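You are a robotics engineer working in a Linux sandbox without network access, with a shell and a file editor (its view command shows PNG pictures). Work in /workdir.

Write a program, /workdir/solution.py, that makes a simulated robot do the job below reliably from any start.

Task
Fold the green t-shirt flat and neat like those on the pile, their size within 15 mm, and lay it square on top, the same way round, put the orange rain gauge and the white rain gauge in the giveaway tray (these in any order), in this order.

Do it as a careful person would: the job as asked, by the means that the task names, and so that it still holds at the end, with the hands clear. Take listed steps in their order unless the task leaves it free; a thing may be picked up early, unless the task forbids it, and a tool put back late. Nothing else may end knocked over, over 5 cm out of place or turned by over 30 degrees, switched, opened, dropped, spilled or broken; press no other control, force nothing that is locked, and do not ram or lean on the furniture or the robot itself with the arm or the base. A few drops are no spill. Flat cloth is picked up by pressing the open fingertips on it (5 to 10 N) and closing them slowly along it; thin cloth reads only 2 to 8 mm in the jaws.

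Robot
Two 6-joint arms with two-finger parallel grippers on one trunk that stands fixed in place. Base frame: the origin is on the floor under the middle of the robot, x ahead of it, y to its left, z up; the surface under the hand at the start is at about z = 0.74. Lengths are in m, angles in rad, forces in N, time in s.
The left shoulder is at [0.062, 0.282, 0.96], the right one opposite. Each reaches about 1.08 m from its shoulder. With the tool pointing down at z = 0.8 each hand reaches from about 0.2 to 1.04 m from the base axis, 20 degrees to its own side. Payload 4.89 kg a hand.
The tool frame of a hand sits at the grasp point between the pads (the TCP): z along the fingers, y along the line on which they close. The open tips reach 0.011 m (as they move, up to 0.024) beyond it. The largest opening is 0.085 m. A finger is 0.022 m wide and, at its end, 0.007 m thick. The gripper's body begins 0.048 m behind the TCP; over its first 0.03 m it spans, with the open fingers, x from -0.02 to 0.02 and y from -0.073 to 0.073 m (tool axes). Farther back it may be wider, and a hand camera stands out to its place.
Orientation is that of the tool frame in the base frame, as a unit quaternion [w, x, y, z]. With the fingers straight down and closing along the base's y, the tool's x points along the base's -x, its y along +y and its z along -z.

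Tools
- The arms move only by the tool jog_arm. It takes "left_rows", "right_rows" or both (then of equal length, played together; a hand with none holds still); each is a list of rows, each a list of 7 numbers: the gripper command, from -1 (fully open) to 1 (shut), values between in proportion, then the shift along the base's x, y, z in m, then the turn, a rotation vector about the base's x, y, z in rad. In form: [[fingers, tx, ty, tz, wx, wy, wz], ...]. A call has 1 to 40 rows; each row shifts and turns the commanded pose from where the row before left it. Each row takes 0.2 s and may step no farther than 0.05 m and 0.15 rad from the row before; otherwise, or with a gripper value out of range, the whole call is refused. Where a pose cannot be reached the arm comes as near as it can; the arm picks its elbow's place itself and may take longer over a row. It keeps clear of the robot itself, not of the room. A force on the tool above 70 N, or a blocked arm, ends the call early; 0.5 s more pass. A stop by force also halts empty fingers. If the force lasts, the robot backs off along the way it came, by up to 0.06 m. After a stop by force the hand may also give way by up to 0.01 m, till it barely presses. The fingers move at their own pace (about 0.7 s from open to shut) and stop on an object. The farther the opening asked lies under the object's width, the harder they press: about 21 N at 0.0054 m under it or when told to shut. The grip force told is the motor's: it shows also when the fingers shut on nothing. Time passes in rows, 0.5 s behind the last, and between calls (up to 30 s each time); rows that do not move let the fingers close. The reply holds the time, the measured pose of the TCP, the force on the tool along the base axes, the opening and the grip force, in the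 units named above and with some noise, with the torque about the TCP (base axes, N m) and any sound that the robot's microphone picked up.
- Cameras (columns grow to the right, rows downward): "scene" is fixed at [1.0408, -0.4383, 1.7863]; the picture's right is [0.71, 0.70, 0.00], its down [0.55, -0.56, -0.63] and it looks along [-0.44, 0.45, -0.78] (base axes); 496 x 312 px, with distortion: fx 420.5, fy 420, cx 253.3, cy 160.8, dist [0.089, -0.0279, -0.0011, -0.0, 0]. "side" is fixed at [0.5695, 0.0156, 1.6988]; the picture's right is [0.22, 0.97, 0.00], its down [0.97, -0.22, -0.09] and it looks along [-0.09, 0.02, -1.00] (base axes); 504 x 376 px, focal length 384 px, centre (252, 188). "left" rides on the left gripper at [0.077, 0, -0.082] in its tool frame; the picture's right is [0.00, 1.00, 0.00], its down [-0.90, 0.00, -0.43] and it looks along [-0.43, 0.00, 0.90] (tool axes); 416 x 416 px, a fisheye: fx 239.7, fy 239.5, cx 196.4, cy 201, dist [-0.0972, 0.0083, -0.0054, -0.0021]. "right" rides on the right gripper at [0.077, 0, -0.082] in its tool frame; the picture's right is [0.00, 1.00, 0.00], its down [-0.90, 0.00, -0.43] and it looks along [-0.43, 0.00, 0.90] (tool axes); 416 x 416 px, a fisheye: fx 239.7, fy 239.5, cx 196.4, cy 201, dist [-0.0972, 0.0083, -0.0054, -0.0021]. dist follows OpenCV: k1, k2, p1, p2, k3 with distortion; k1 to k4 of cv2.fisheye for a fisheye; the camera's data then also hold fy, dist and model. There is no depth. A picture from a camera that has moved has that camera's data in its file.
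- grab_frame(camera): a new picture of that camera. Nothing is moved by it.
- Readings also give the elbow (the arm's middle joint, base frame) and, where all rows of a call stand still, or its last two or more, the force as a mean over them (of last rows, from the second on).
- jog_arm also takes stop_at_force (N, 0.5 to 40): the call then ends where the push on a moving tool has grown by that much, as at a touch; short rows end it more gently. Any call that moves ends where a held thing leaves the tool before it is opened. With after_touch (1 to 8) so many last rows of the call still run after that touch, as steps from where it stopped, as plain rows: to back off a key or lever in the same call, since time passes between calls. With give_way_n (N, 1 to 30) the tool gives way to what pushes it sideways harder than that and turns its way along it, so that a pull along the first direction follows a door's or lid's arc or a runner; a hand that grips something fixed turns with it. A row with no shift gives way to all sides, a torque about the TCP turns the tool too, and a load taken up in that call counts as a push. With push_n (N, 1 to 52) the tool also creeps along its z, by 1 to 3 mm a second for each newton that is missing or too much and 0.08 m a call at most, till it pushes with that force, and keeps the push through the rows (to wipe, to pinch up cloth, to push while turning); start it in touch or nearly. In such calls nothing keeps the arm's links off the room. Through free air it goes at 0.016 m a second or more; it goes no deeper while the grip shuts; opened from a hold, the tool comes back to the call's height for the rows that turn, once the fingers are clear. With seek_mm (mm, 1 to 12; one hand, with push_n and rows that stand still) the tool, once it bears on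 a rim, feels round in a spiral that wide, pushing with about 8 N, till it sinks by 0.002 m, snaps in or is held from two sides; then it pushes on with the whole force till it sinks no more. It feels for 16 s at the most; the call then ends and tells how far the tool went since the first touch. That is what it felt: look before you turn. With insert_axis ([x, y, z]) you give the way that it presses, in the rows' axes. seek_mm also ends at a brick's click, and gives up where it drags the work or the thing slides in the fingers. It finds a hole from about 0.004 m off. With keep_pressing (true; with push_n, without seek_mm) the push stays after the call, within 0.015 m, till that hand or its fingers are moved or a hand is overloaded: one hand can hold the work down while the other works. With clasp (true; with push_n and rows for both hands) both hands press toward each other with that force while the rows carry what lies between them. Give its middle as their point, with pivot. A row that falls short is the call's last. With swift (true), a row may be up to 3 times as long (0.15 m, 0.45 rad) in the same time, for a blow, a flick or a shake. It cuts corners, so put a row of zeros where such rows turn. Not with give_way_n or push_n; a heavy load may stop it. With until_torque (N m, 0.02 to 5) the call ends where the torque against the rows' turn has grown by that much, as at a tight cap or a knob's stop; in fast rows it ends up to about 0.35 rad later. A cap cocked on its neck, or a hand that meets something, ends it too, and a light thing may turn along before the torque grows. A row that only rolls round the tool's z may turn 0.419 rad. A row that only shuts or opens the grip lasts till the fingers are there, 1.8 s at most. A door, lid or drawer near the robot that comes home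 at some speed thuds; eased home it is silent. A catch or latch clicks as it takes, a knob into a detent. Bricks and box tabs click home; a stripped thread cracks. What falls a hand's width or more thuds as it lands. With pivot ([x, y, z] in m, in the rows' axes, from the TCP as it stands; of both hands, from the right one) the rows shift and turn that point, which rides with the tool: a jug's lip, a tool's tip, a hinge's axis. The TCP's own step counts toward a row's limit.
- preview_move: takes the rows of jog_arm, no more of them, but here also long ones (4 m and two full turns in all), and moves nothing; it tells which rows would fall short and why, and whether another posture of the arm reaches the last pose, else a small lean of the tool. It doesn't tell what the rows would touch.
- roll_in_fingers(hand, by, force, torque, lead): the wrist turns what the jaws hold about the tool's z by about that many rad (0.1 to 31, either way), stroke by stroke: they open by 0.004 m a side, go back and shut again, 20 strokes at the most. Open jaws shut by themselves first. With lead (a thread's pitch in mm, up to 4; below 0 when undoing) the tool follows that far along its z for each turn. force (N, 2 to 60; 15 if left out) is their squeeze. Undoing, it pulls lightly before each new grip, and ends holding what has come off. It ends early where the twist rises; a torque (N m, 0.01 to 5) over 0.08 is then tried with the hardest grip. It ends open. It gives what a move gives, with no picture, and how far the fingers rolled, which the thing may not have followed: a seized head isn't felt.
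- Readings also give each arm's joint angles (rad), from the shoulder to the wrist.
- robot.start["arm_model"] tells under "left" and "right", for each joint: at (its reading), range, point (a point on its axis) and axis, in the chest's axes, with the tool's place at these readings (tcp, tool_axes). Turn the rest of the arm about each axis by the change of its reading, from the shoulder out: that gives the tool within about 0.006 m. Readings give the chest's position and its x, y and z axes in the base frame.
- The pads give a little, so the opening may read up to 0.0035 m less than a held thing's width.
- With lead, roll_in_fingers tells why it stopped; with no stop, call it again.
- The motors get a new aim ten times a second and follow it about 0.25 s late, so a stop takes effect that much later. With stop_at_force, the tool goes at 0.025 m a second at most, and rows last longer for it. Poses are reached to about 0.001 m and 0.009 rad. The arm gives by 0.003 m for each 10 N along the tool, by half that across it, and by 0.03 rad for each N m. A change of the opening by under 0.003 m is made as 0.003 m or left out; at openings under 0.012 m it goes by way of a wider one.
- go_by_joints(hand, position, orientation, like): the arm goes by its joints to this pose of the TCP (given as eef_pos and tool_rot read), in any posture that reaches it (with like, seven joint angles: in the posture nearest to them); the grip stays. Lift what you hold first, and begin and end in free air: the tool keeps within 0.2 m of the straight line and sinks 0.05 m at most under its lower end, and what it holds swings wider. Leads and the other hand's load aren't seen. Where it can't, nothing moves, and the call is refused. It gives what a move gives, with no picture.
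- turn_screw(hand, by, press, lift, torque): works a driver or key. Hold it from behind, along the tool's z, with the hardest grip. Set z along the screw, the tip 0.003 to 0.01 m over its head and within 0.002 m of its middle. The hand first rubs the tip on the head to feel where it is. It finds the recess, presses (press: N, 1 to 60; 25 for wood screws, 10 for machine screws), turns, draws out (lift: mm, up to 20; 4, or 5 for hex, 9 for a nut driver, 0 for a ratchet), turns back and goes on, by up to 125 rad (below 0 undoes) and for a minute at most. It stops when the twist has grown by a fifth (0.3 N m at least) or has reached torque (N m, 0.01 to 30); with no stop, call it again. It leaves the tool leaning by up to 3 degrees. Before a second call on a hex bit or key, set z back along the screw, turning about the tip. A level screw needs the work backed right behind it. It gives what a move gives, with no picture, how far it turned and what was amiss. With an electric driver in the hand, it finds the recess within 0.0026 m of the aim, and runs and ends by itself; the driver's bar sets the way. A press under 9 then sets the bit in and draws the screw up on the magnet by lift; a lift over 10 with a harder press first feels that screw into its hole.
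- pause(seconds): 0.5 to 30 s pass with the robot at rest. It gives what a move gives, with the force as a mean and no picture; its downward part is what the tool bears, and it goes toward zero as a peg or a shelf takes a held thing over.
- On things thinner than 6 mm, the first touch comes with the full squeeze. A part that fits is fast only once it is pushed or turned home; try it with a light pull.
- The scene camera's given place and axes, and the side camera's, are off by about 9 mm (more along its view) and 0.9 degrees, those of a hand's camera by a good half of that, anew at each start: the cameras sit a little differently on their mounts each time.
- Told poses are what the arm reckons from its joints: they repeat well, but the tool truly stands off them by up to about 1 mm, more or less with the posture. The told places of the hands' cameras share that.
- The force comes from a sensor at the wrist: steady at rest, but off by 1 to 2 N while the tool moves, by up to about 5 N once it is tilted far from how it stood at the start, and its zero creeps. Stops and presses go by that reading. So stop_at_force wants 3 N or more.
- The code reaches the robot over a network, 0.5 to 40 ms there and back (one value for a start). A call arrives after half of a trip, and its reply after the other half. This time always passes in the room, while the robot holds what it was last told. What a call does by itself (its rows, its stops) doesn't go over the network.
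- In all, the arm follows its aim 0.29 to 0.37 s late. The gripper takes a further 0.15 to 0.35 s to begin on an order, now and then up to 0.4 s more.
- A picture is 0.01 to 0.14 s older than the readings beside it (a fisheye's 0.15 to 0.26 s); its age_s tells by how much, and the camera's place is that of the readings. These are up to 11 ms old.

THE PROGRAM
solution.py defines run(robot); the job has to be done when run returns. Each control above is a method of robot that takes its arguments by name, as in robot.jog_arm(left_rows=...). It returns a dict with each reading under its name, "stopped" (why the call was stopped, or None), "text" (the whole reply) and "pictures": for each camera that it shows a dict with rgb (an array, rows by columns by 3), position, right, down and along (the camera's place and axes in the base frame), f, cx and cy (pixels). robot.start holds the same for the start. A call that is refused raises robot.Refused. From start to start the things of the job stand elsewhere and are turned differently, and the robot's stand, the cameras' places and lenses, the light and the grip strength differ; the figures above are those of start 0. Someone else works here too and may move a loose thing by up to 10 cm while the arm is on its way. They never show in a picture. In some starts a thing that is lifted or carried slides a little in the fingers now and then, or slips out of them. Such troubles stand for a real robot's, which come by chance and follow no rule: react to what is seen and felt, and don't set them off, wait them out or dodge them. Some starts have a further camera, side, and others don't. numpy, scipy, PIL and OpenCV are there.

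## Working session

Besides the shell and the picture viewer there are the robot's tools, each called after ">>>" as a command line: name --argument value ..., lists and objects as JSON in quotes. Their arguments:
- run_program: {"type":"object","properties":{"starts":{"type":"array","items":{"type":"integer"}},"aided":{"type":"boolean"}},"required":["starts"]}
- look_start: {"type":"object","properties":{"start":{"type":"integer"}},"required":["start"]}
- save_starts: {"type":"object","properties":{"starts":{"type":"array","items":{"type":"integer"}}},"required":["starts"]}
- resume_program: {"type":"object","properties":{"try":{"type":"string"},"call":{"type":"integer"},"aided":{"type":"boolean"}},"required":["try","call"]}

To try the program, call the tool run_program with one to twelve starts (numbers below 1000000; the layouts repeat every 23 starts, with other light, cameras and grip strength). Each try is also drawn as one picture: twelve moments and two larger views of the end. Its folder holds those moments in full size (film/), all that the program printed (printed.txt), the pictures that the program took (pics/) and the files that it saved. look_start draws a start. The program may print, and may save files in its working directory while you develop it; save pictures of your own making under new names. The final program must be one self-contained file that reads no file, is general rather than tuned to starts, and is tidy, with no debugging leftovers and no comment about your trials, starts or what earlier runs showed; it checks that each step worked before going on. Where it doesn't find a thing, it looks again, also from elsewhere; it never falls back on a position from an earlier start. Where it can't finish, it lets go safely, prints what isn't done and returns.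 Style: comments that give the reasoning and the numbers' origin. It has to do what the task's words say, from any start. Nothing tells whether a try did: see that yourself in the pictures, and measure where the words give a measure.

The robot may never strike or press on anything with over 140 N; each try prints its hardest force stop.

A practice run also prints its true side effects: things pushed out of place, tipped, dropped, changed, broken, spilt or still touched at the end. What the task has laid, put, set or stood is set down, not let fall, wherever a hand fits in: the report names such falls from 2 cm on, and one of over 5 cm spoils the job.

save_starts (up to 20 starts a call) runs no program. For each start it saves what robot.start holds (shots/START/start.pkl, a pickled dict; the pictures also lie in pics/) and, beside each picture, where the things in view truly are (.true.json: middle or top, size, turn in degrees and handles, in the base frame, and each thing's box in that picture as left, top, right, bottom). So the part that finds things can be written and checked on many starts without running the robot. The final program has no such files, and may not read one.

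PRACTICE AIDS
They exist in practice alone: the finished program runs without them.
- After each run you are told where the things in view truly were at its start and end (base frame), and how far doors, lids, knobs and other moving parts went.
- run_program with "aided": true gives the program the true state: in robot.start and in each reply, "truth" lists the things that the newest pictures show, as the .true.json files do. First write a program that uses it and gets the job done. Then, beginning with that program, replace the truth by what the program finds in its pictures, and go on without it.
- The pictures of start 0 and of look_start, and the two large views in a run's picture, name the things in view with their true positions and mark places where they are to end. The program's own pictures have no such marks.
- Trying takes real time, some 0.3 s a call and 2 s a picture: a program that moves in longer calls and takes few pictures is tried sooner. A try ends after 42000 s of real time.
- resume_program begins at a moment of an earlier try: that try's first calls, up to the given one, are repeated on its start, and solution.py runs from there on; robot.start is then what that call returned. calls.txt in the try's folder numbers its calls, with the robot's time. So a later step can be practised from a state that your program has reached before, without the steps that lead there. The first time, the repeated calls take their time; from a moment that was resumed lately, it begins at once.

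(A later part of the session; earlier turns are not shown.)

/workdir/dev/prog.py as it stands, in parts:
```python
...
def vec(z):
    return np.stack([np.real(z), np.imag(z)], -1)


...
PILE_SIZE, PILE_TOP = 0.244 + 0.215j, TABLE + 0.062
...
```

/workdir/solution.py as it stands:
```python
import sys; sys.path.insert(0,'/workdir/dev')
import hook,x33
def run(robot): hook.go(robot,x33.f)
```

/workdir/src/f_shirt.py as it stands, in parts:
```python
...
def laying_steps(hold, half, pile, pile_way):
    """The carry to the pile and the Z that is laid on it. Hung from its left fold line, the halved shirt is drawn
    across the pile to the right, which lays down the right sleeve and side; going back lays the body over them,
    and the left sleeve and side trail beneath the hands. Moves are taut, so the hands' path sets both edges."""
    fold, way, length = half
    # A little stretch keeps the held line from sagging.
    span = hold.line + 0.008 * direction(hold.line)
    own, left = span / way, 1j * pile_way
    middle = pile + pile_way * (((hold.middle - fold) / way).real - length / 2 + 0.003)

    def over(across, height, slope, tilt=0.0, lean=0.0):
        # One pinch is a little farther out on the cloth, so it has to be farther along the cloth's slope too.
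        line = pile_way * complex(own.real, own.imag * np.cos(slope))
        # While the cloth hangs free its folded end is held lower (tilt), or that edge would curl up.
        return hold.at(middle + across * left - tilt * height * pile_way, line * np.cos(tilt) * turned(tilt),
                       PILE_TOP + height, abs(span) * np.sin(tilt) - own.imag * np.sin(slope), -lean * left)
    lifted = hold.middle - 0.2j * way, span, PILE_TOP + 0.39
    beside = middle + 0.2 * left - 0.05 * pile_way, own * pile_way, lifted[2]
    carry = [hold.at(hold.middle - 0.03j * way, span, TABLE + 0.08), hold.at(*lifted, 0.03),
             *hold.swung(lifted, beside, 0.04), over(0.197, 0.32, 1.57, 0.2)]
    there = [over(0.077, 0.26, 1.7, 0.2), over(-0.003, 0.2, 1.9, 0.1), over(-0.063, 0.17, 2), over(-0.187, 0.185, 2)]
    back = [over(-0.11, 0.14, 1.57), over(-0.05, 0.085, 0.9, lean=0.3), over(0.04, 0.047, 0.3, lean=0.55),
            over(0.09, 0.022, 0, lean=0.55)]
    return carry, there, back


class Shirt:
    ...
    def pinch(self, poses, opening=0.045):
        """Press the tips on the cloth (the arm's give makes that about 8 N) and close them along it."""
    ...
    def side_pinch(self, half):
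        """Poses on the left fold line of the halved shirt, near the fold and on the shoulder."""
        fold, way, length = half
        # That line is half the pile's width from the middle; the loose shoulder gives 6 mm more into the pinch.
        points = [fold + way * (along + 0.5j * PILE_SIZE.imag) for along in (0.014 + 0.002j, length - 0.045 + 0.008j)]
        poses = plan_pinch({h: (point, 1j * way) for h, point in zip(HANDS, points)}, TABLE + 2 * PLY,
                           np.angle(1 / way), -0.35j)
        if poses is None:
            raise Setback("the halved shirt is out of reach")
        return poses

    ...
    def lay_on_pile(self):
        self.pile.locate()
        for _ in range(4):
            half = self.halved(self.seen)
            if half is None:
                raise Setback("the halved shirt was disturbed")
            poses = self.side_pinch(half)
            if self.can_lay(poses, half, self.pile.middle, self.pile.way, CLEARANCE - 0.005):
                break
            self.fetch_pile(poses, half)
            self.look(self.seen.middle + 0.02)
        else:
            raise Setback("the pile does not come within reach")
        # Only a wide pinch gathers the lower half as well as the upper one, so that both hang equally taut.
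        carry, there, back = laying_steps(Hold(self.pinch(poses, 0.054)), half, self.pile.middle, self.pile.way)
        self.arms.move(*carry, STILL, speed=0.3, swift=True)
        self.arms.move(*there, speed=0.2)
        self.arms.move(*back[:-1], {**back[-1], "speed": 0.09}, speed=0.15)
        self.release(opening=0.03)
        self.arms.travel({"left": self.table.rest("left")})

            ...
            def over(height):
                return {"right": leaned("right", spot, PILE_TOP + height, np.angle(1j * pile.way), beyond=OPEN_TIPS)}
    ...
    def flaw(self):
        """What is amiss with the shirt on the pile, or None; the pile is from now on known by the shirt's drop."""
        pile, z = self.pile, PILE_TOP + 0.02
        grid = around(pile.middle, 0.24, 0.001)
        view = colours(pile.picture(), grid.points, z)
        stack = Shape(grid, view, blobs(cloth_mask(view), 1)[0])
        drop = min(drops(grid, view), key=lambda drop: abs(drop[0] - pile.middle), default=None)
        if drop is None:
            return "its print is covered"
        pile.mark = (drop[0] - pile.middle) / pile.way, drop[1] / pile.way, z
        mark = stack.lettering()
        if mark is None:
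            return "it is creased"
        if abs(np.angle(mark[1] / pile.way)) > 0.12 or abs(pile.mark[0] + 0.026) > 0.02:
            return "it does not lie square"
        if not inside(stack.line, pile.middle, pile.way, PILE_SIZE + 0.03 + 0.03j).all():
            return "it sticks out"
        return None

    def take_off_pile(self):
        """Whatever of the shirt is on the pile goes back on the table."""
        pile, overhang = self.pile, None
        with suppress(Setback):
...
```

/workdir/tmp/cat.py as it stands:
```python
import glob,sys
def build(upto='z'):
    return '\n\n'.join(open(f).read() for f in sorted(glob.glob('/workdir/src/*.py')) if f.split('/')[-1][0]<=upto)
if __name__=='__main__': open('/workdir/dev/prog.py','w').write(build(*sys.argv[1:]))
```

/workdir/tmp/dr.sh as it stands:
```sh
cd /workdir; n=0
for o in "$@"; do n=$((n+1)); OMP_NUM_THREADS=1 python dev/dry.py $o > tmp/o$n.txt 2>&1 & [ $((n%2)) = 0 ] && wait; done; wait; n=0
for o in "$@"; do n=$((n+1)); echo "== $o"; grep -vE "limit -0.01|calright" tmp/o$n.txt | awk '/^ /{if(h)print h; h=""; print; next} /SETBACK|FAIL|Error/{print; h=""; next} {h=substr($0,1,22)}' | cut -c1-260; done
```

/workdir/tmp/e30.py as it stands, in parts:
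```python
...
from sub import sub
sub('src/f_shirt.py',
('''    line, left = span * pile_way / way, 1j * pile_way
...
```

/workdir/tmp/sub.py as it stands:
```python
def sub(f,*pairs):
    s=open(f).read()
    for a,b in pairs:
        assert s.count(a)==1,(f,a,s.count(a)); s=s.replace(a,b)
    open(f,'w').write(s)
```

View /workdir/tmp/m.png

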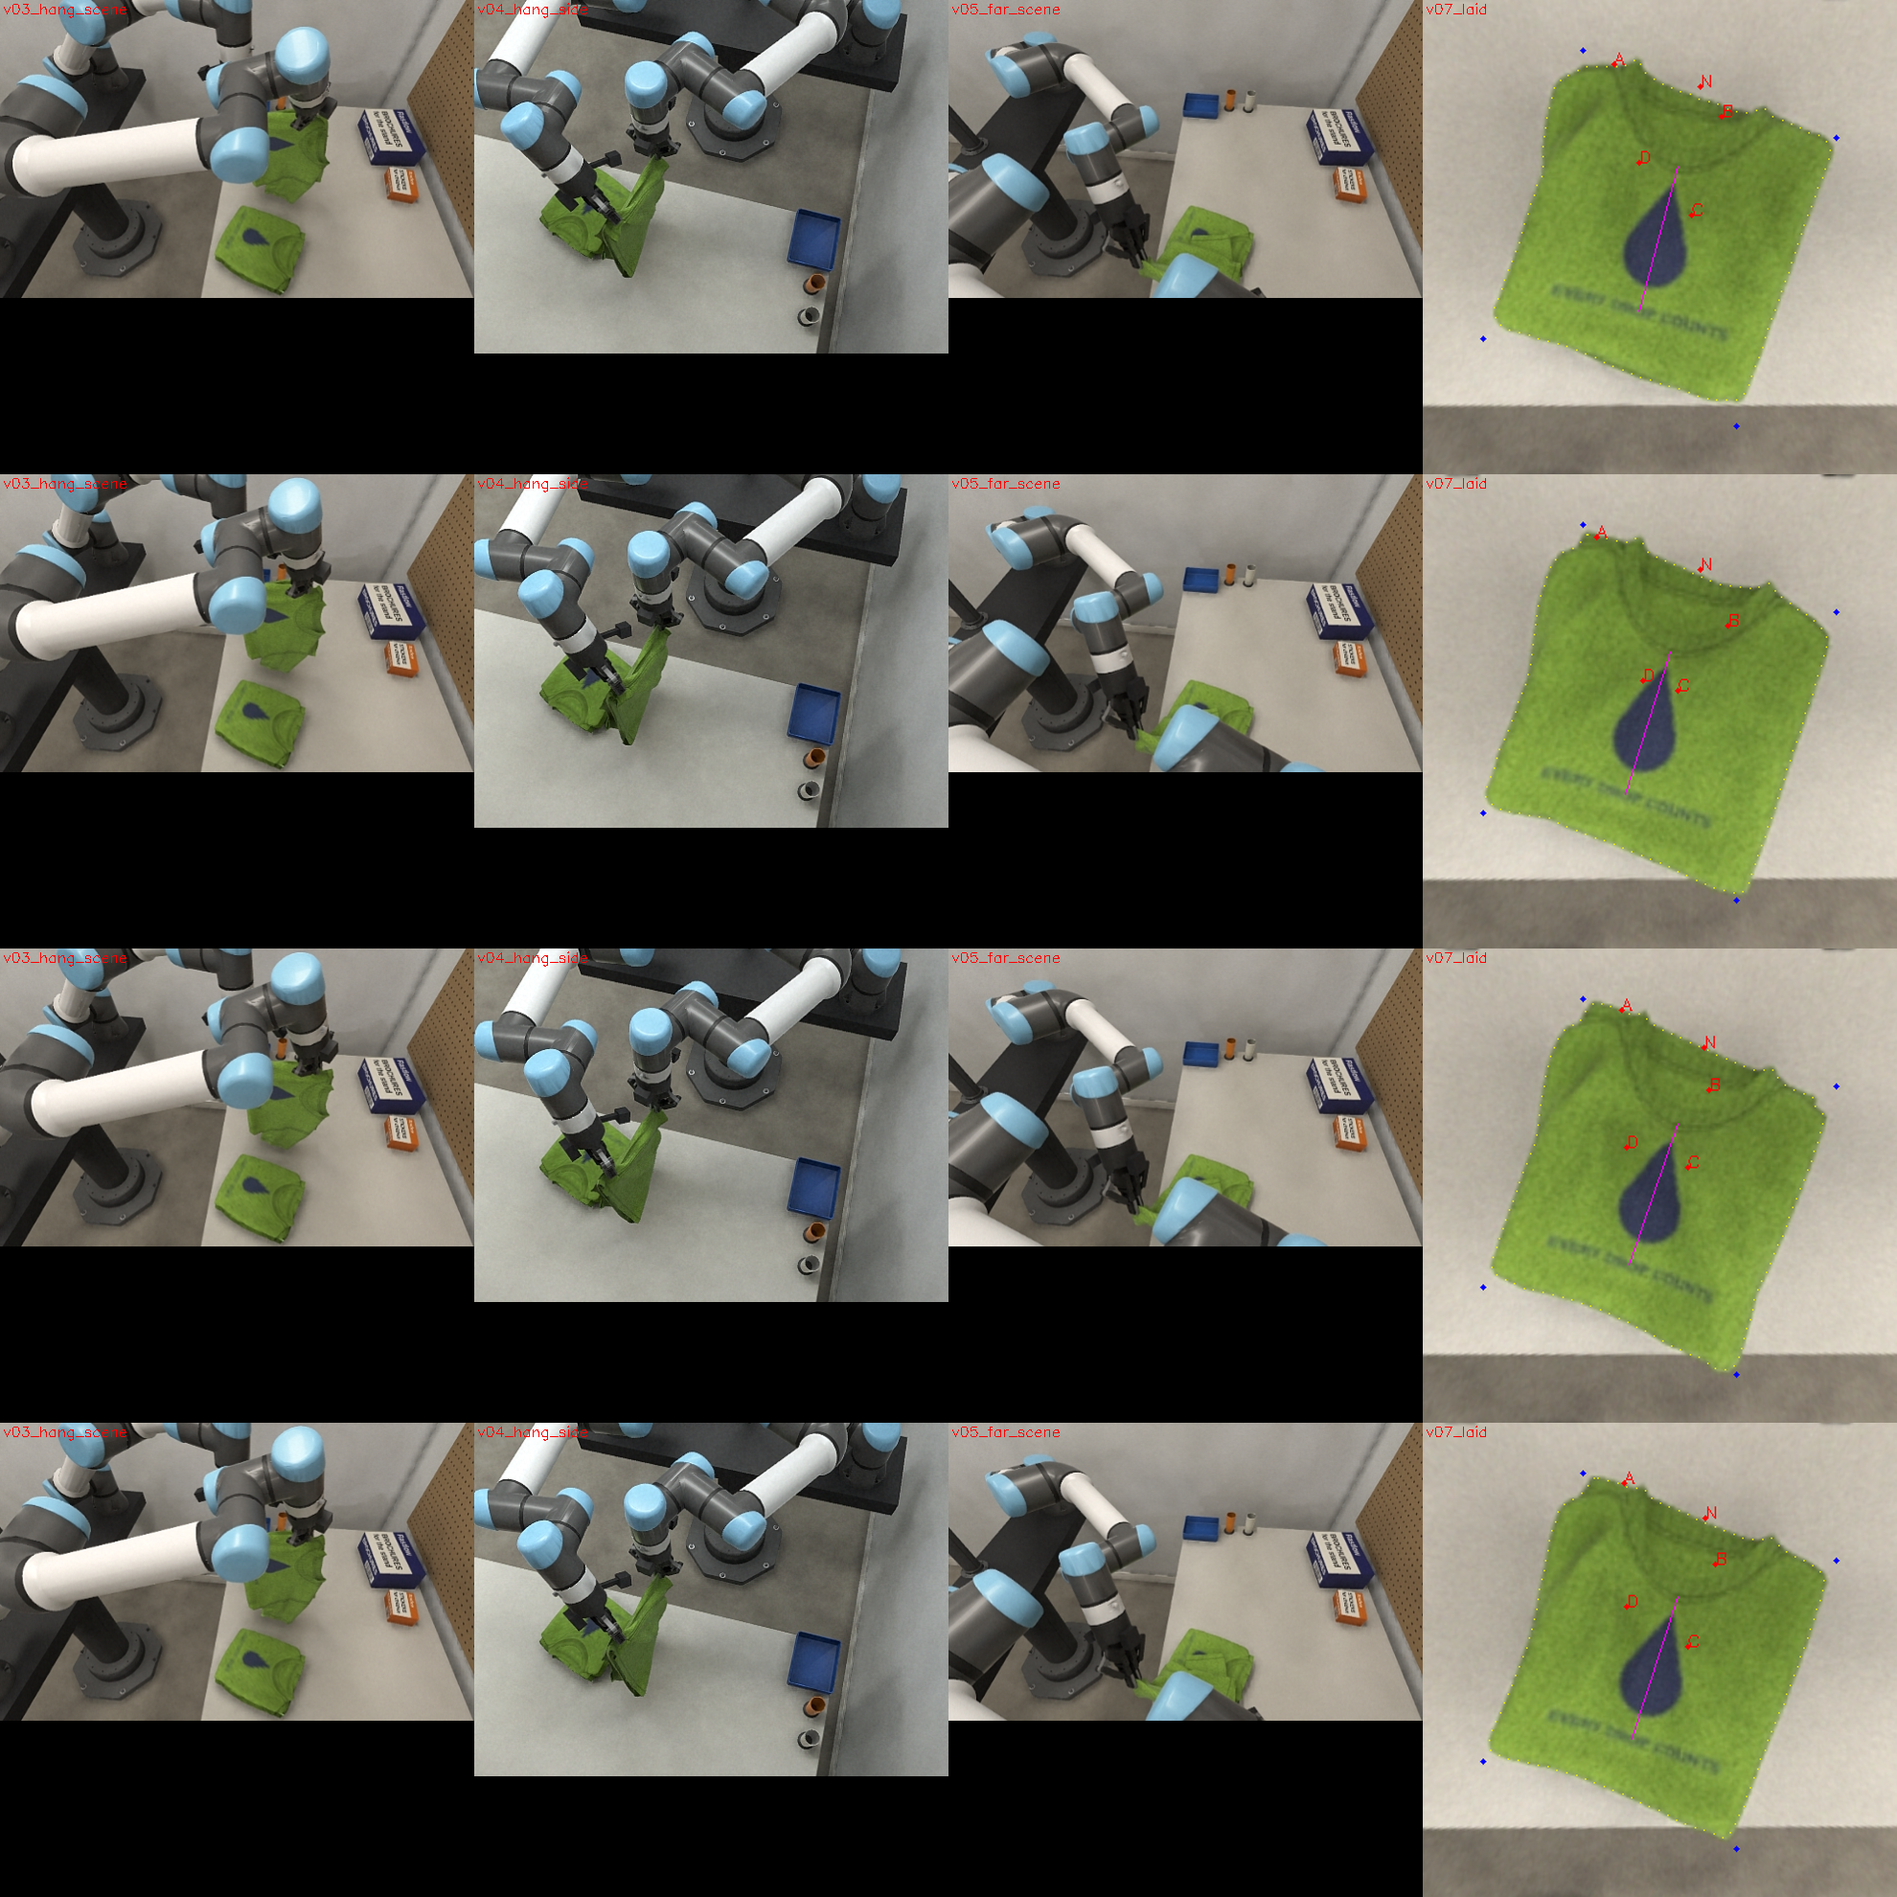

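```bash
cd /workdir && for d in runs/030_* runs/04[4-9]_* runs/05*; do echo $d; grep -hE "FLAW|RESULT|OUTLINE" $d/log.txt | cut -c1-250; done; ls runs/030_start97 | head -50; ls runs/030_start97/pics | tail -8; cat runs/030_start97/pics/$(ls runs/030_start97/pics | grep json | tail -1) | head -c 1500
```

```text
runs/030_start102
FLAW it sticks out
RESULT laid corners [ 0.101-0.104j  0.127+0.087j -0.112+0.096j -0.132-0.106j] sides [0.233 0.193 0.24  0.202] own [0.109+0.034j 0.028-0.j    0.019+0.039j 0.026-0.028j 0.117-0.002j] top 0.833 pile seen True
OUTLINE x -0.149 0.124 y -0.110 0.110 letters ('-0.080-0.009j', '0.005') mark -0.023-0.009j
FLAW None
RESULT laid corners [ 0.101-0.112j  0.116+0.105j -0.115+0.106j -0.122-0.111j] sides [0.223 0.218 0.231 0.217] own [0.105+0.052j 0.084-0.02j  0.025+0.03j  0.028-0.027j 0.121+0.006j] top 0.827 pile seen True
OUTLINE x -0.120 0.127 y -0.113 0.115 letters ('-0.073-0.001j', '0.023') mark -0.019-0.000j
RESULT home corners [ 0.102-0.111j  0.116+0.105j -0.115+0.107j -0.122-0.109j] sides [0.224 0.217 0.231 0.216] own [0.105+0.052j 0.085-0.02j  0.025+0.031j 0.029-0.027j 0.121+0.007j] top 0.827 pile seen True
OUTLINE x -0.120 0.127 y -0.112 0.115 letters ('-0.073-0.001j', '0.018') mark -0.019-0.000j
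runs/030_start104
FLAW None
RESULT laid corners [ 0.119+0.111j -0.116+0.107j -0.121-0.113j  0.116-0.099j] sides [0.21  0.235 0.22  0.237] own [0.118+0.075j 0.091-0.01j  0.001+0.035j 0.016-0.026j 0.103-0.j   ] top 0.828 pile seen True
OUTLINE x -0.122 0.119 y -0.114 0.113 letters ('-0.082-0.005j', '0.021') mark -0.027-0.004j
RESULT home corners [ 0.115-0.102j  0.121+0.109j -0.115+0.109j -0.124-0.11j ] sides [0.239 0.211 0.236 0.219] own [0.119+0.072j 0.09 -0.012j 0.001+0.034j 0.016-0.027j 0.103-0.002j] top 0.829 pile seen True
OUTLINE x -0.125 0.119 y -0.114 0.112 letters ('-0.084-0.004j', '0.002') mark -0.027-0.004j
runs/030_start109
FLAW None
RESULT laid corners [ 0.121+0.109j -0.11 +0.105j -0.126-0.109j  0.108-0.101j] sides [0.21  0.231 0.215 0.235] own [0.121+0.079j 0.084-0.007j 0.006+0.032j 0.018-0.029j 0.11 -0.j   ] top 0.828 pile seen True
OUTLINE x -0.127 0.119 y -0.112 0.112 letters ('-0.079+0.002j', '-0.020') mark -0.024+0.000j
RESULT home corners [ 0.12 +0.11j  -0.111+0.105j -0.125-0.111j  0.109-0.1j  ] sides [0.21  0.231 0.216 0.234] own [0.121+0.081j 0.085-0.006j 0.006+0.031j 0.019-0.029j 0.11 +0.001j] top 0.828 pile seen True
OUTLINE x -0.126 0.118 y -0.114 0.112 letters ('-0.079+0.001j', '-0.014') mark -0.024+0.000j
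runs/030_start111
FLAW it sticks out
RESULT laid corners [ 0.124+0.099j -0.119+0.097j -0.132-0.111j  0.095-0.114j] sides [0.215 0.243 0.209 0.227] own [0.106+0.045j 0.027-0.017j 0.017+0.028j 0.019-0.02j  0.111+0.j   ] top 0.832 pile seen True
OUTLINE x -0.147 0.118 y -0.114 0.115 letters ('-0.075-0.001j', '-0.010') mark -0.019-0.003j
FLAW None
RESULT laid corners [ 0.115+0.125j -0.117+0.1j   -0.122-0.116j  0.108-0.108j] sides [0.234 0.233 0.217 0.23 ] own [ 0.104+0.102j  0.093-0.045j -0.005+0.021j  0.   -0.021j  0.101+0.004j] top 0.832 pile seen True
OUTLINE x -0.124 0.113 y -0.113 0.119 letters ('-0.090+0.003j', '0.020') mark -0.035+0.003j
RESULT home corners [ 0.106-0.11j   0.117+0.123j -0.115+0.103j -0.124-0.114j] sides [0.231 0.233 0.233 0.217] own [ 0.106+0.1j    0.092-0.046j -0.004+0.021j -0.   -0.021j  0.1  +0.003j] top 0.832 pile seen True
OUTLINE x -0.128 0.110 y -0.113 0.119 letters ('-0.091+0.004j', '-0.008') mark -0.035+0.003j
runs/030_start97
FLAW None
RESULT laid corners [ 0.112+0.103j -0.108+0.097j -0.1  -0.107j  0.117-0.104j] sides [0.207 0.22  0.204 0.216] own [0.104+0.046j 0.084-0.02j  0.037+0.034j 0.037-0.019j 0.133+0.007j] top 0.834 pile seen True
OUTLINE x -0.116 0.135 y -0.109 0.117 letters ('-0.067-0.008j', '0.087') mark -0.012-0.004j
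RESULT home corners [ 0.118-0.103j  0.113+0.103j -0.108+0.096j -0.099-0.108j] sides [0.217 0.206 0.221 0.205] own [0.104+0.046j 0.083-0.02j  0.036+0.033j 0.037-0.02j  0.133+0.007j] top 0.833 pile seen True
OUTLINE x -0.117 0.134 y -0.109 0.117 letters ('-0.068-0.009j', '0.103') mark -0.012-0.004j
runs/030_start98
FLAW None
RESULT laid corners [ 0.12 +0.11j  -0.113+0.105j -0.126-0.111j  0.098-0.109j] sides [0.22  0.232 0.216 0.224] own [0.122+0.072j 0.048-0.027j 0.008+0.029j 0.03 -0.025j 0.118+0.j   ] top 0.831 pile seen True
OUTLINE x -0.127 0.121 y -0.112 0.114 letters ('-0.079-0.002j', '0.018') mark -0.025-0.001j
RESULT home corners [ 0.119+0.11j  -0.114+0.105j -0.126-0.112j  0.099-0.108j] sides [0.219 0.233 0.217 0.225] own [0.121+0.073j 0.047-0.026j 0.007+0.029j 0.03 -0.025j 0.119+0.001j] top 0.831 pile seen True
OUTLINE x -0.128 0.120 y -0.112 0.115 letters ('-0.080-0.002j', '0.027') mark -0.025-0.001j
runs/044_start102
FLAW None
RESULT laid corners [ 0.105-0.107j  0.122+0.101j -0.123+0.098j -0.121-0.098j] sides [0.226 0.209 0.245 0.197] own [0.115+0.053j 0.08 -0.021j 0.024+0.035j 0.019-0.014j 0.119+0.004j] top 0.833 pile seen True
OUTLINE x -0.121 0.127 y -0.109 0.112 letters ('-0.077-0.005j', '0.053') mark -0.020-0.002j
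runs/045_start102
FLAW None
RESULT laid corners [ 0.114-0.097j  0.124+0.11j  -0.119+0.097j -0.112-0.105j] sides [0.226 0.207 0.243 0.202] own [0.12 +0.069j 0.087-0.026j 0.03 +0.042j 0.019+0.007j 0.122+0.001j] top 0.835 pile seen True
OUTLINE x -0.118 0.130 y -0.107 0.111 letters ('-0.076-0.007j', '0.045') mark -0.020-0.005j
runs/046_start102
FLAW None
RESULT laid corners [ 0.11 -0.102j  0.125+0.099j -0.117+0.1j   -0.125-0.099j] sides [0.235 0.201 0.242 0.199] own [0.117+0.053j 0.074-0.024j 0.026+0.032j 0.022-0.015j 0.121+0.004j] top 0.836 pile seen True
OUTLINE x -0.123 0.128 y -0.109 0.113 letters ('-0.077-0.001j', '0.005') mark -0.021-0.001j
FLAW None
RESULT laid corners [ 0.111-0.101j  0.126+0.1j   -0.117+0.103j -0.123-0.102j] sides [0.234 0.202 0.244 0.205] own [0.117+0.053j 0.076-0.027j 0.027+0.032j 0.024-0.015j 0.122+0.004j] top 0.832 pile seen True
OUTLINE x -0.120 0.127 y -0.109 0.114 letters ('-0.077+0.000j', '0.013') mark -0.021+0.001j
runs/047_start111
FLAW None
RESULT laid corners [ 0.123+0.101j -0.112+0.1j   -0.138-0.098j  0.099-0.113j] sides [0.215 0.235 0.2   0.237] own [0.123+0.076j 0.055-0.j    0.018+0.035j 0.019-0.015j 0.113+0.001j] top 0.835 pile seen True
OUTLINE x -0.135 0.123 y -0.110 0.116 letters ('-0.073+0.002j', '-0.018') mark -0.017+0.000j
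FLAW None
RESULT laid corners [ 0.122+0.102j -0.111+0.108j -0.135-0.102j  0.099-0.113j] sides [0.217 0.233 0.211 0.235] own [0.121+0.076j 0.055-0.j    0.018+0.035j 0.02 -0.014j 0.112+0.j   ] top 0.828 pile seen True
OUTLINE x -0.131 0.122 y -0.110 0.118 letters ('-0.072+0.000j', '-0.010') mark -0.018-0.001j
runs/048_start111
FLAW None
RESULT laid corners [ 0.12 +0.114j -0.104+0.103j -0.104-0.101j  0.117-0.111j] sides [0.226 0.225 0.204 0.22 ] own [0.12 +0.081j 0.108-0.015j 0.052+0.036j 0.026-0.017j 0.125+0.009j] top 0.839 pile seen True
OUTLINE x -0.110 0.129 y -0.108 0.119 letters ('-0.060-0.003j', '0.070') mark -0.007+0.001j
runs/049_start111
FLAW None
RESULT laid corners [ 0.124+0.108j -0.11 +0.106j -0.114-0.111j  0.1  -0.112j] sides [0.221 0.234 0.217 0.214] own [0.117+0.094j 0.084-0.028j 0.02 +0.022j 0.022-0.007j 0.118+0.007j] top 0.84 pile seen True
OUTLINE x -0.119 0.126 y -0.112 0.121 letters ('-0.071+0.005j', '0.022') mark -0.016+0.006j
runs/050_start111
FLAW None
RESULT laid corners [ 0.126+0.108j -0.108+0.104j -0.112-0.101j  0.115-0.1j  ] sides [0.208 0.233 0.205 0.227] own [0.124+0.076j 0.086-0.012j 0.021+0.036j 0.022-0.016j 0.116+0.003j] top 0.848 pile seen True
OUTLINE x -0.124 0.126 y -0.108 0.117 letters ('-0.067+0.003j', '-0.002') mark -0.013+0.002j
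runs/051_start111
FLAW None
RESULT laid corners [ 0.125+0.107j -0.106+0.102j -0.116-0.093j  0.118-0.099j] sides [0.207 0.231 0.195 0.234] own [0.126+0.074j 0.087-0.017j 0.033+0.04j  0.019-0.017j 0.12 +0.003j] top 0.844 pile seen True
OUTLINE x -0.118 0.126 y -0.106 0.116 letters ('-0.066+0.001j', '0.014') mark -0.012+0.002j
c01_look.pkl
c02_halve.pkl
c03_lay_by_diagonal.pkl
c04_lay_by_diagonal.pkl
c05_halve.pkl
c06_halve.pkl
c07_halve.pkl
c08_lay_on_pile.pkl
c09_laid.pkl
c11_home.pkl
calls.txt
film
film.png
hang149_scene.png
hang150_side.png
log.txt
o10.pkl
pics
printed.txt
solution.py
v01_look.png
v02_halve.png
v03_lay_by_diagonal.png
v04_lay_by_diagonal.png
v05_halve.png
v06_halve.png
v07_halve.png
v08_lay_on_pile.png
v09_laid.png
v10_oblique.png
v11_home.png
255_left.json
255_left.png
257_left.json
257_left.png
259_left.json
259_left.png
268_left.json
268_left.png
{"position": [0.7475, 0.0776, 1.1009], "right": [-0.0008, 1.0, 0.003], "down": [0.9016, -0.0006, 0.4327], "along": [0.4327, 0.003, -0.9016], "f": 239.7, "cx": 196.4, "cy": 201.0, "fy": 239.5, "dist": [-0.0972, 0.0083, -0.0054, -0.0021], "model": "fisheye", "age_s": 0.167}
```

```bash
cd /workdir && python -c "
import pickle,sys
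sys.path.insert(0,'dev')
import prog
cam,t,p,m=pickle.load(open('runs/030_start97/c09_laid.pkl','rb'))
print(t);print(p)
"; cat runs/030_start97/printed.txt | tail -30; tail -5 runs/030_start97/calls.txt
```

```text
{'name': 'green t-shirt', 'centre': [0.84, -0.208, 0.813], 'corners': [[0.964, -0.121, 0.811], [0.746, -0.092, 0.823], [0.722, -0.295, 0.814], [0.936, -0.326, 0.805]], 'top_z': 0.834, 'own_corners': [[0.947, -0.176, 0.805], [0.917, -0.238, 0.804], [0.879, -0.177, 0.803], [0.871, -0.23, 0.808]], 'lies_open': 0.3, 'neck': [0.969, -0.219, 0.804]}
{'name': 'folded green t-shirt', 'centre': [0.837, -0.205, 0.792], 'size': [0.215, 0.244, 0.021], 'yaw': -99.0, 'tilt': 0, 'foot_top_z': [0.781, 0.802]}
227 343.5 s jog_arm
228 344.8 s jog_arm
229 346.6 s jog_arm
230 346.6 s grab_frame
231 349.1 s jog_arm
```

```bash
cd /workdir && cp -r src old/src051 && cat tmp/sub.py && python - <<'E'
import sys; sys.path.insert(0,'tmp')
from sub import sub
sub('src/f_shirt.py',
("over(0.197, 0.32, 1.57, 0.2)]","over(0.197, 0.32, 1.57, 0.17)]"),
("there = [over(0.077, 0.26, 1.7, 0.2), over(-0.003, 0.2, 1.9, 0.1), over(-0.063, 0.17, 2), over(-0.187, 0.185, 2)]",
 "there = [over(0.077, 0.26, 1.7, 0.17), over(-0.003, 0.2, 1.9, 0.085), over(-0.063, 0.17, 2), over(-0.183, 0.185, 2)]"),
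("over(0.09, 0.022, 0, lean=0.55)]","over(0.086, 0.022, 0, lean=0.55)]"),
("(0.014 + 0.002j, length - 0.045 + 0.008j)","(0.014, length - 0.045 + 0.006j)"),
("self.pinch(poses, 0.054)","self.pinch(poses, 0.056)"),
("""            return "it sticks out"
        return None
""","""            return "it sticks out"
        # From this near the pile beneath looks a tenth smaller, so the outline is the new shirt's own.
        size = np.ptp(vec(stack.line / pile.way), axis=0)
        print("The folded shirt measures {:.3f} by {:.3f} m.".format(*size))
        return "it is not of the pile's size" if np.abs(size - vec(PILE_SIZE)).max() > 0.015 else None
"""))
E
python tmp/cat.py && time bash tmp/dr.sh "" "flaw=1 again=1"
```

```text
def sub(f,*pairs):
    s=open(f).read()
    for a,b in pairs:
        assert s.count(a)==1,(f,a,s.count(a)); s=s.replace(a,b)
    open(f,'w').write(s)
== 
10 | 0.2 | OK | t=222 
       gap 0.022 halve:1403>fold_half:1374>release:1204
20 | 0.6 | OK | t=236 
       gap 0.021 halve:1403>fold_half:1374>release:1204
== flaw=1 again=1
2 | 0.55 | OK | t=427 
       pile -0.075 take_off_pile:1512>pinch:1187>travel:647
5 | 0.6 | OK | t=420 c
       pile 0.005 take_off_pile:1512>pinch:1187>travel:647
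10 | 0.2 | OK | t=365 
       gap 0.022 halve:1403>fold_half:1374>release:1204
17 | 0.25 | OK | t=418
       pile -0.0 take_off_pile:1512>pinch:1187>travel:647
19 | 0.65 | OK | t=433
       pile -0.075 take_off_pile:1512>pinch:1187>travel:647
20 | 0.6 | OK | t=397 
       gap 0.021 halve:1403>fold_half:1374>release:1204
22 | 0.55 | OK | t=428
       pile -0.075 take_off_pile:1512>pinch:1187>travel:647
real	2m22.607s
user	3m40.723s
sys	0m1.454s
```

```bash
cd /workdir && cp dev/prog.py solution.py && python -m py_compile solution.py
```

```text
(no output)
```

>>> run_program --starts '[230,231,233,238,239,250]'

```text
start 230: the program ran to its end; ended at 352 s after 227 calls; force stops 0; side effects: none; picture: runs/052_start230/film.png
truly, at the start (base frame, m): green t-shirt middle [0.683, -0.087, 0.766], its own corners (two of the hem, then the upper outer ends) [[0.625, -0.099, 0.746], [0.659, -0.058, 0.742], [0.687, -0.122, 0.741], [0.709, 0.057, 0.747]], the middle of its top edge [0.73, -0.057, 0.742], 21% lying open; orange rain gauge middle [0.677, 0.161, 0.788], turned 152.0 degrees; giveaway tray top [0.5, 0.247, 0.744], turned -96.0 degrees; white rain gauge middle [0.75, 0.267, 0.788], turned 128.0 degrees; giveaway tray middle [0.5, 0.247, 0.76], turned -96.0 degrees; folded green t-shirt middle [0.652, -0.527, 0.792], turned -67.0 degrees; folded green t-shirt middle [0.655, -0.521, 0.771], turned -66.0 degrees; folded green t-shirt middle [0.653, -0.528, 0.75], turned -69.0 degrees
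truly, at the end (base frame, m): green t-shirt middle [0.647, -0.525, 0.811], its own corners (two of the hem, then the upper outer ends) [[0.737, -0.417, 0.802], [0.753, -0.496, 0.804], [0.656, -0.474, 0.803], [0.679, -0.546, 0.811]], the middle of its top edge [0.76, -0.474, 0.809], 30% lying open; orange rain gauge middle [0.495, 0.21, 0.792], turned -130.0 degrees; giveaway tray top [0.498, 0.247, 0.744], turned -96.0 degrees; white rain gauge middle [0.504, 0.284, 0.792], turned -145.0 degrees; folded green t-shirt middle [0.652, -0.525, 0.792], turned -67.0 degrees; folded green t-shirt middle [0.655, -0.519, 0.771], turned -65.0 degrees; folded green t-shirt middle [0.654, -0.526, 0.75], turned -67.0 degrees; giveaway tray middle [0.498, 0.247, 0.76], turned -96.0 degrees
The folded shirt measures 0.243 by 0.218 m.
The shirt is on the pile and both gauges are in the tray.

start 231: the program ran to its end; ended at 315 s after 213 calls; force stops 0; side effects: none; picture: runs/052_start231/film.png
truly, at the start (base frame, m): green t-shirt middle [0.564, -0.247, 0.766], its own corners (two of the hem, then the upper outer ends) [[0.516, -0.283, 0.746], [0.53, -0.231, 0.742], [0.581, -0.277, 0.741], [0.526, -0.106, 0.747]], the middle of its top edge [0.593, -0.2, 0.742], 20% lying open; orange rain gauge middle [0.585, 0.081, 0.788], turned 155.0 degrees; giveaway tray top [0.419, 0.156, 0.744], turned -102.0 degrees; white rain gauge middle [0.734, 0.2, 0.788], turned -2.0 degrees; giveaway tray middle [0.419, 0.156, 0.76], turned -102.0 degrees
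truly, at the end (base frame, m): green t-shirt middle [0.501, -0.611, 0.811], its own corners (two of the hem, then the upper outer ends) [[0.636, -0.548, 0.805], [0.602, -0.64, 0.804], [0.527, -0.575, 0.803], [0.526, -0.64, 0.815]], the middle of its top edge [0.626, -0.613, 0.808], 30% lying open; orange rain gauge middle [0.415, 0.119, 0.792], turned -127.0 degrees; giveaway tray top [0.421, 0.156, 0.744], turned -102.0 degrees; white rain gauge middle [0.43, 0.192, 0.792], turned 76.0 degrees; folded green t-shirt middle [0.51, -0.613, 0.792], turned -93.0 degrees; folded green t-shirt middle [0.514, -0.61, 0.771], turned -92.0 degrees; folded green t-shirt middle [0.51, -0.616, 0.75], turned -93.0 degrees; giveaway tray middle [0.421, 0.156, 0.76], turned -102.0 degrees
The folded shirt measures 0.245 by 0.220 m.
The shirt is on the pile and both gauges are in the tray.

start 233: the program ran to its end; ended at 341 s after 225 calls; force stops 0; side effects: none; picture: runs/052_start233/film.png
truly, at the start (base frame, m): green t-shirt middle [0.64, -0.207, 0.766], its own corners (two of the hem, then the upper outer ends) [[0.592, -0.243, 0.746], [0.606, -0.191, 0.742], [0.658, -0.236, 0.741], [0.601, -0.066, 0.747]], the middle of its top edge [0.669, -0.159, 0.742], 20% lying open; orange rain gauge middle [0.77, 0.05, 0.788], turned -114.0 degrees; giveaway tray top [0.524, 0.135, 0.744], turned -73.0 degrees; white rain gauge middle [0.667, 0.138, 0.788], turned 42.0 degrees; giveaway tray middle [0.524, 0.135, 0.76], turned -73.0 degrees; folded green t-shirt middle [0.644, -0.696, 0.792], turned -64.0 degrees; folded green t-shirt middle [0.646, -0.69, 0.771], turned -63.0 degrees; folded green t-shirt middle [0.644, -0.698, 0.75],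 turned -65.0 degrees
truly, at the end (base frame, m): green t-shirt middle [0.634, -0.696, 0.811], its own corners (two of the hem, then the upper outer ends) [[0.728, -0.598, 0.804], [0.726, -0.691, 0.803], [0.648, -0.659, 0.803], [0.669, -0.712, 0.813]], the middle of its top edge [0.742, -0.631, 0.808], 30% lying open; orange rain gauge middle [0.534, 0.099, 0.792], turned 175.0 degrees; giveaway tray top [0.523, 0.135, 0.744], turned -73.0 degrees; white rain gauge middle [0.513, 0.171, 0.792], turned -31.0 degrees; folded green t-shirt middle [0.642, -0.693, 0.792], turned -64.0 degrees; folded green t-shirt middle [0.645, -0.687, 0.771], turned -63.0 degrees; folded green t-shirt middle [0.645, -0.694, 0.75], turned -64.0 degrees; giveaway tray middle [0.523, 0.135, 0.76], turned -73.0 degrees
The folded shirt measures 0.242 by 0.222 m.
The shirt is on the pile and both gauges are in the tray.

start 238: the program ran to its end; ended at 334 s after 225 calls; force stops 0; side effects: none; picture: runs/052_start238/film.png
truly, at the start (base frame, m): green t-shirt middle [0.48, -0.209, 0.766], its own corners (two of the hem, then the upper outer ends) [[0.425, -0.232, 0.746], [0.451, -0.185, 0.742], [0.489, -0.243, 0.741], [0.479, -0.063, 0.747]], the middle of its top edge [0.52, -0.171, 0.742], 20% lying open; orange rain gauge middle [0.666, -0.016, 0.788], turned -6.0 degrees; giveaway tray top [0.501, 0.221, 0.744], turned 179.0 degrees; white rain gauge middle [0.566, -0.039, 0.788], turned 158.0 degrees; brochure box middle [0.845, 0.27, 0.785], turned -86.0 degrees; giveaway tray middle [0.501, 0.221, 0.76], turned 179.0 degrees; sticker box middle [0.845, 0.05, 0.765], turned -97.0 degrees
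truly, at the end (base frame, m): green t-shirt middle [0.456, -0.725, 0.811], its own corners (two of the hem, then the upper outer ends) [[0.556, -0.599, 0.801], [0.556, -0.706, 0.804], [0.459, -0.684, 0.803], [0.488, -0.74, 0.81]], the middle of its top edge [0.563, -0.672, 0.81], 31% lying open; orange rain gauge middle [0.466, 0.222, 0.792], turned -6.0 degrees; giveaway tray top [0.502, 0.221, 0.744], turned 179.0 degrees; white rain gauge middle [0.541, 0.22, 0.792], turned 157.0 degrees; giveaway tray middle [0.502, 0.221, 0.76], turned 179.0 degrees; folded green t-shirt middle [0.469, -0.718, 0.792], turned -67.0 degrees; folded green t-shirt middle [0.473, -0.713, 0.771], turned -65.0 degrees; folded green t-shirt middle [0.472, -0.719, 0.75], turned -67.0 degrees
The folded shirt measures 0.244 by 0.226 m.
The shirt is on the pile and both gauges are in the tray.

start 239: the program ran to its end; ended at 316 s after 214 calls; force stops 0; side effects: none; picture: runs/052_start239/film.png
truly, at the start (base frame, m): green t-shirt middle [0.645, -0.23, 0.766], its own corners (two of the hem, then the upper outer ends) [[0.587, -0.245, 0.746], [0.619, -0.202, 0.742], [0.65, -0.264, 0.741], [0.663, -0.085, 0.747]], the middle of its top edge [0.689, -0.197, 0.742], 20% lying open; orange rain gauge middle [0.72, 0.089, 0.788], turned 66.0 degrees; giveaway tray top [0.486, 0.093, 0.744], turned -119.0 degrees; white rain gauge middle [0.527, 0.25, 0.788], turned 171.0 degrees; giveaway tray middle [0.486, 0.093, 0.76], turned -119.0 degrees; folded green t-shirt middle [0.573, -0.649, 0.792], turned -74.0 degrees; folded green t-shirt middle [0.578, -0.639, 0.771], turned -73.0 degrees; brochure box middle [0.995, 0.32, 0.785], turned -86.0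 degrees
truly, at the end (base frame, m): green t-shirt middle [0.569, -0.647, 0.812], its own corners (two of the hem, then the upper outer ends) [[0.666, -0.544, 0.803], [0.678, -0.654, 0.804], [0.581, -0.609, 0.803], [0.606, -0.67, 0.811]], the middle of its top edge [0.688, -0.606, 0.809], 30% lying open; orange rain gauge middle [0.469, 0.062, 0.792], turned 134.0 degrees; giveaway tray top [0.486, 0.094, 0.744], turned -119.0 degrees; white rain gauge middle [0.505, 0.128, 0.792], turned -124.0 degrees; folded green t-shirt middle [0.575, -0.646, 0.792], turned -73.0 degrees; folded green t-shirt middle [0.58, -0.638, 0.771], turned -72.0 degrees; folded green t-shirt middle [0.578, -0.642, 0.75], turned -73.0 degrees; giveaway tray middle [0.486, 0.094, 0.76], turned -119.0 degrees
The folded shirt measures 0.244 by 0.220 m.
The shirt is on the pile and both gauges are in the tray.

start 250: the program ran to its end; ended at 468 s after 265 calls; force stops 0; side effects: none; picture: runs/052_start250/film.png
truly, at the start (base frame, m): green t-shirt middle [0.891, 0.088, 0.766], its own corners (two of the hem, then the upper outer ends) [[0.841, 0.055, 0.746], [0.858, 0.106, 0.742], [0.907, 0.057, 0.741], [0.863, 0.231, 0.747]], the middle of its top edge [0.923, 0.133, 0.742], 20% lying open; orange rain gauge middle [0.773, 0.302, 0.788], turned 61.0 degrees; giveaway tray top [0.725, 0.464, 0.744], turned -90.0 degrees; white rain gauge middle [0.917, 0.445, 0.788], turned 84.0 degrees; giveaway tray middle [0.725, 0.464, 0.76], turned -90.0 degrees
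truly, at the end (base frame, m): green t-shirt middle [0.909, -0.369, 0.811], its own corners (two of the hem, then the upper outer ends) [[1.038, -0.318, 0.796], [1.021, -0.413, 0.803], [0.951, -0.341, 0.803], [0.925, -0.397, 0.808]], the middle of its top edge [1.023, -0.376, 0.809], 31% lying open; orange rain gauge middle [0.725, 0.429, 0.792], turned 154.0 degrees; giveaway tray top [0.723, 0.466, 0.744], turned -90.0 degrees; white rain gauge middle [0.725, 0.504, 0.792], turned 174.0 degrees; folded green t-shirt middle [0.908, -0.368, 0.792], turned -98.0 degrees; folded green t-shirt middle [0.913, -0.369, 0.771], turned -97.0 degrees; folded green t-shirt middle [0.908, -0.375, 0.75], turned -98.0 degrees; giveaway tray middle [0.723, 0.466, 0.76], turned -90.0 degrees
The folded shirt measures 0.243 by 0.228 m.
The shirt is on the pile and both gauges are in the tray.
```

```bash
cd /workdir && cmp solution.py dev/prog.py && ls runs/052_start230 runs/052_start230/film && cat runs/052_start230/printed.txt && ls runs/052_start230/pics | grep png | tr '\n' ' ' && cat tmp/mont.py && python -c "
import cv2;print(cv2.imread('runs/052_start230/film.png').shape)"
```

```text
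runs/052_start230:
calls.txt
film
film.png
pics
printed.txt
solution.py

runs/052_start230/film:
00_0s.png
01_24s.png
02_40s.png
03_62s.png
04_79s.png
05_101s.png
06_125s.png
07_161s.png
08_192s.png
09_243s.png
10_287s.png
11_352s.png
The folded shirt measures 0.243 by 0.218 m.
The shirt is on the pile and both gauges are in the tray.
000_left.png 000_right.png 000_scene.png 000_side.png 002_left.png 003_right.png 005_left.png 006_right.png 009_right.png 011_right.png 013_right.png 016_right.png 018_right.png 020_right.png 022_right.png 025_right.png 027_right.png 029_right.png 032_right.png 034_right.png 036_right.png 040_left.png 042_left.png 045_left.png 047_left.png 049_left.png 052_left.png 054_left.png 056_left.png 059_left.png 061_left.png 063_left.png 066_left.png 068_left.png 070_left.png 072_left.png 075_left.png 085_left.png 087_left.png 090_left.png 092_left.png 103_left.png 105_left.png 115_left.png 117_right.png 122_left.png 131_right.png 137_left.png 146_right.png 155_right.png 162_right.png 164_right.png 167_right.png 172_right.png 178_right.png 180_right.png 207_right.png 209_right.png 214_right.png 220_right.png 223_left.png 225_left.png 227_left.png 236_left.png 238_left.png 240_left.png 242_left.png 251_left.png 253_left.png 255_left.png 264_left.png import sys,cv2,numpy as np,glob,os
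def mont(files,out,cols=3,S=620):
    ims=[]
    for f in files:
        im=cv2.imread(f) if isinstance(f,str) else f
        k=min(S/im.shape[1],S/im.shape[0]); im=cv2.resize(im,None,fx=k,fy=k,interpolation=cv2.INTER_CUBIC if k>1 else cv2.INTER_AREA)
        if isinstance(f,str): cv2.putText(im,os.path.basename(f)[:-4],(3,14),0,0.5,(0,0,255),1)
        ims.append(im)
    rows=[]
    for i in range(0,len(ims),cols):
        H=max(m.shape[0] for m in ims[i:i+cols]); r=np.zeros((H,S*cols,3),np.uint8)
        for j,m in enumerate(ims[i:i+cols]): r[:m.shape[0],j*S:j*S+m.shape[1]]=m[:,:S]
        rows.append(r)
    cv2.imwrite(out,np.vstack(rows))
if __name__=='__main__':
    mont(sys.argv[3:],'/workdir/tmp/m.png',int(sys.argv[1]),int(sys.argv[2]))
(1000, 1280, 3)
```

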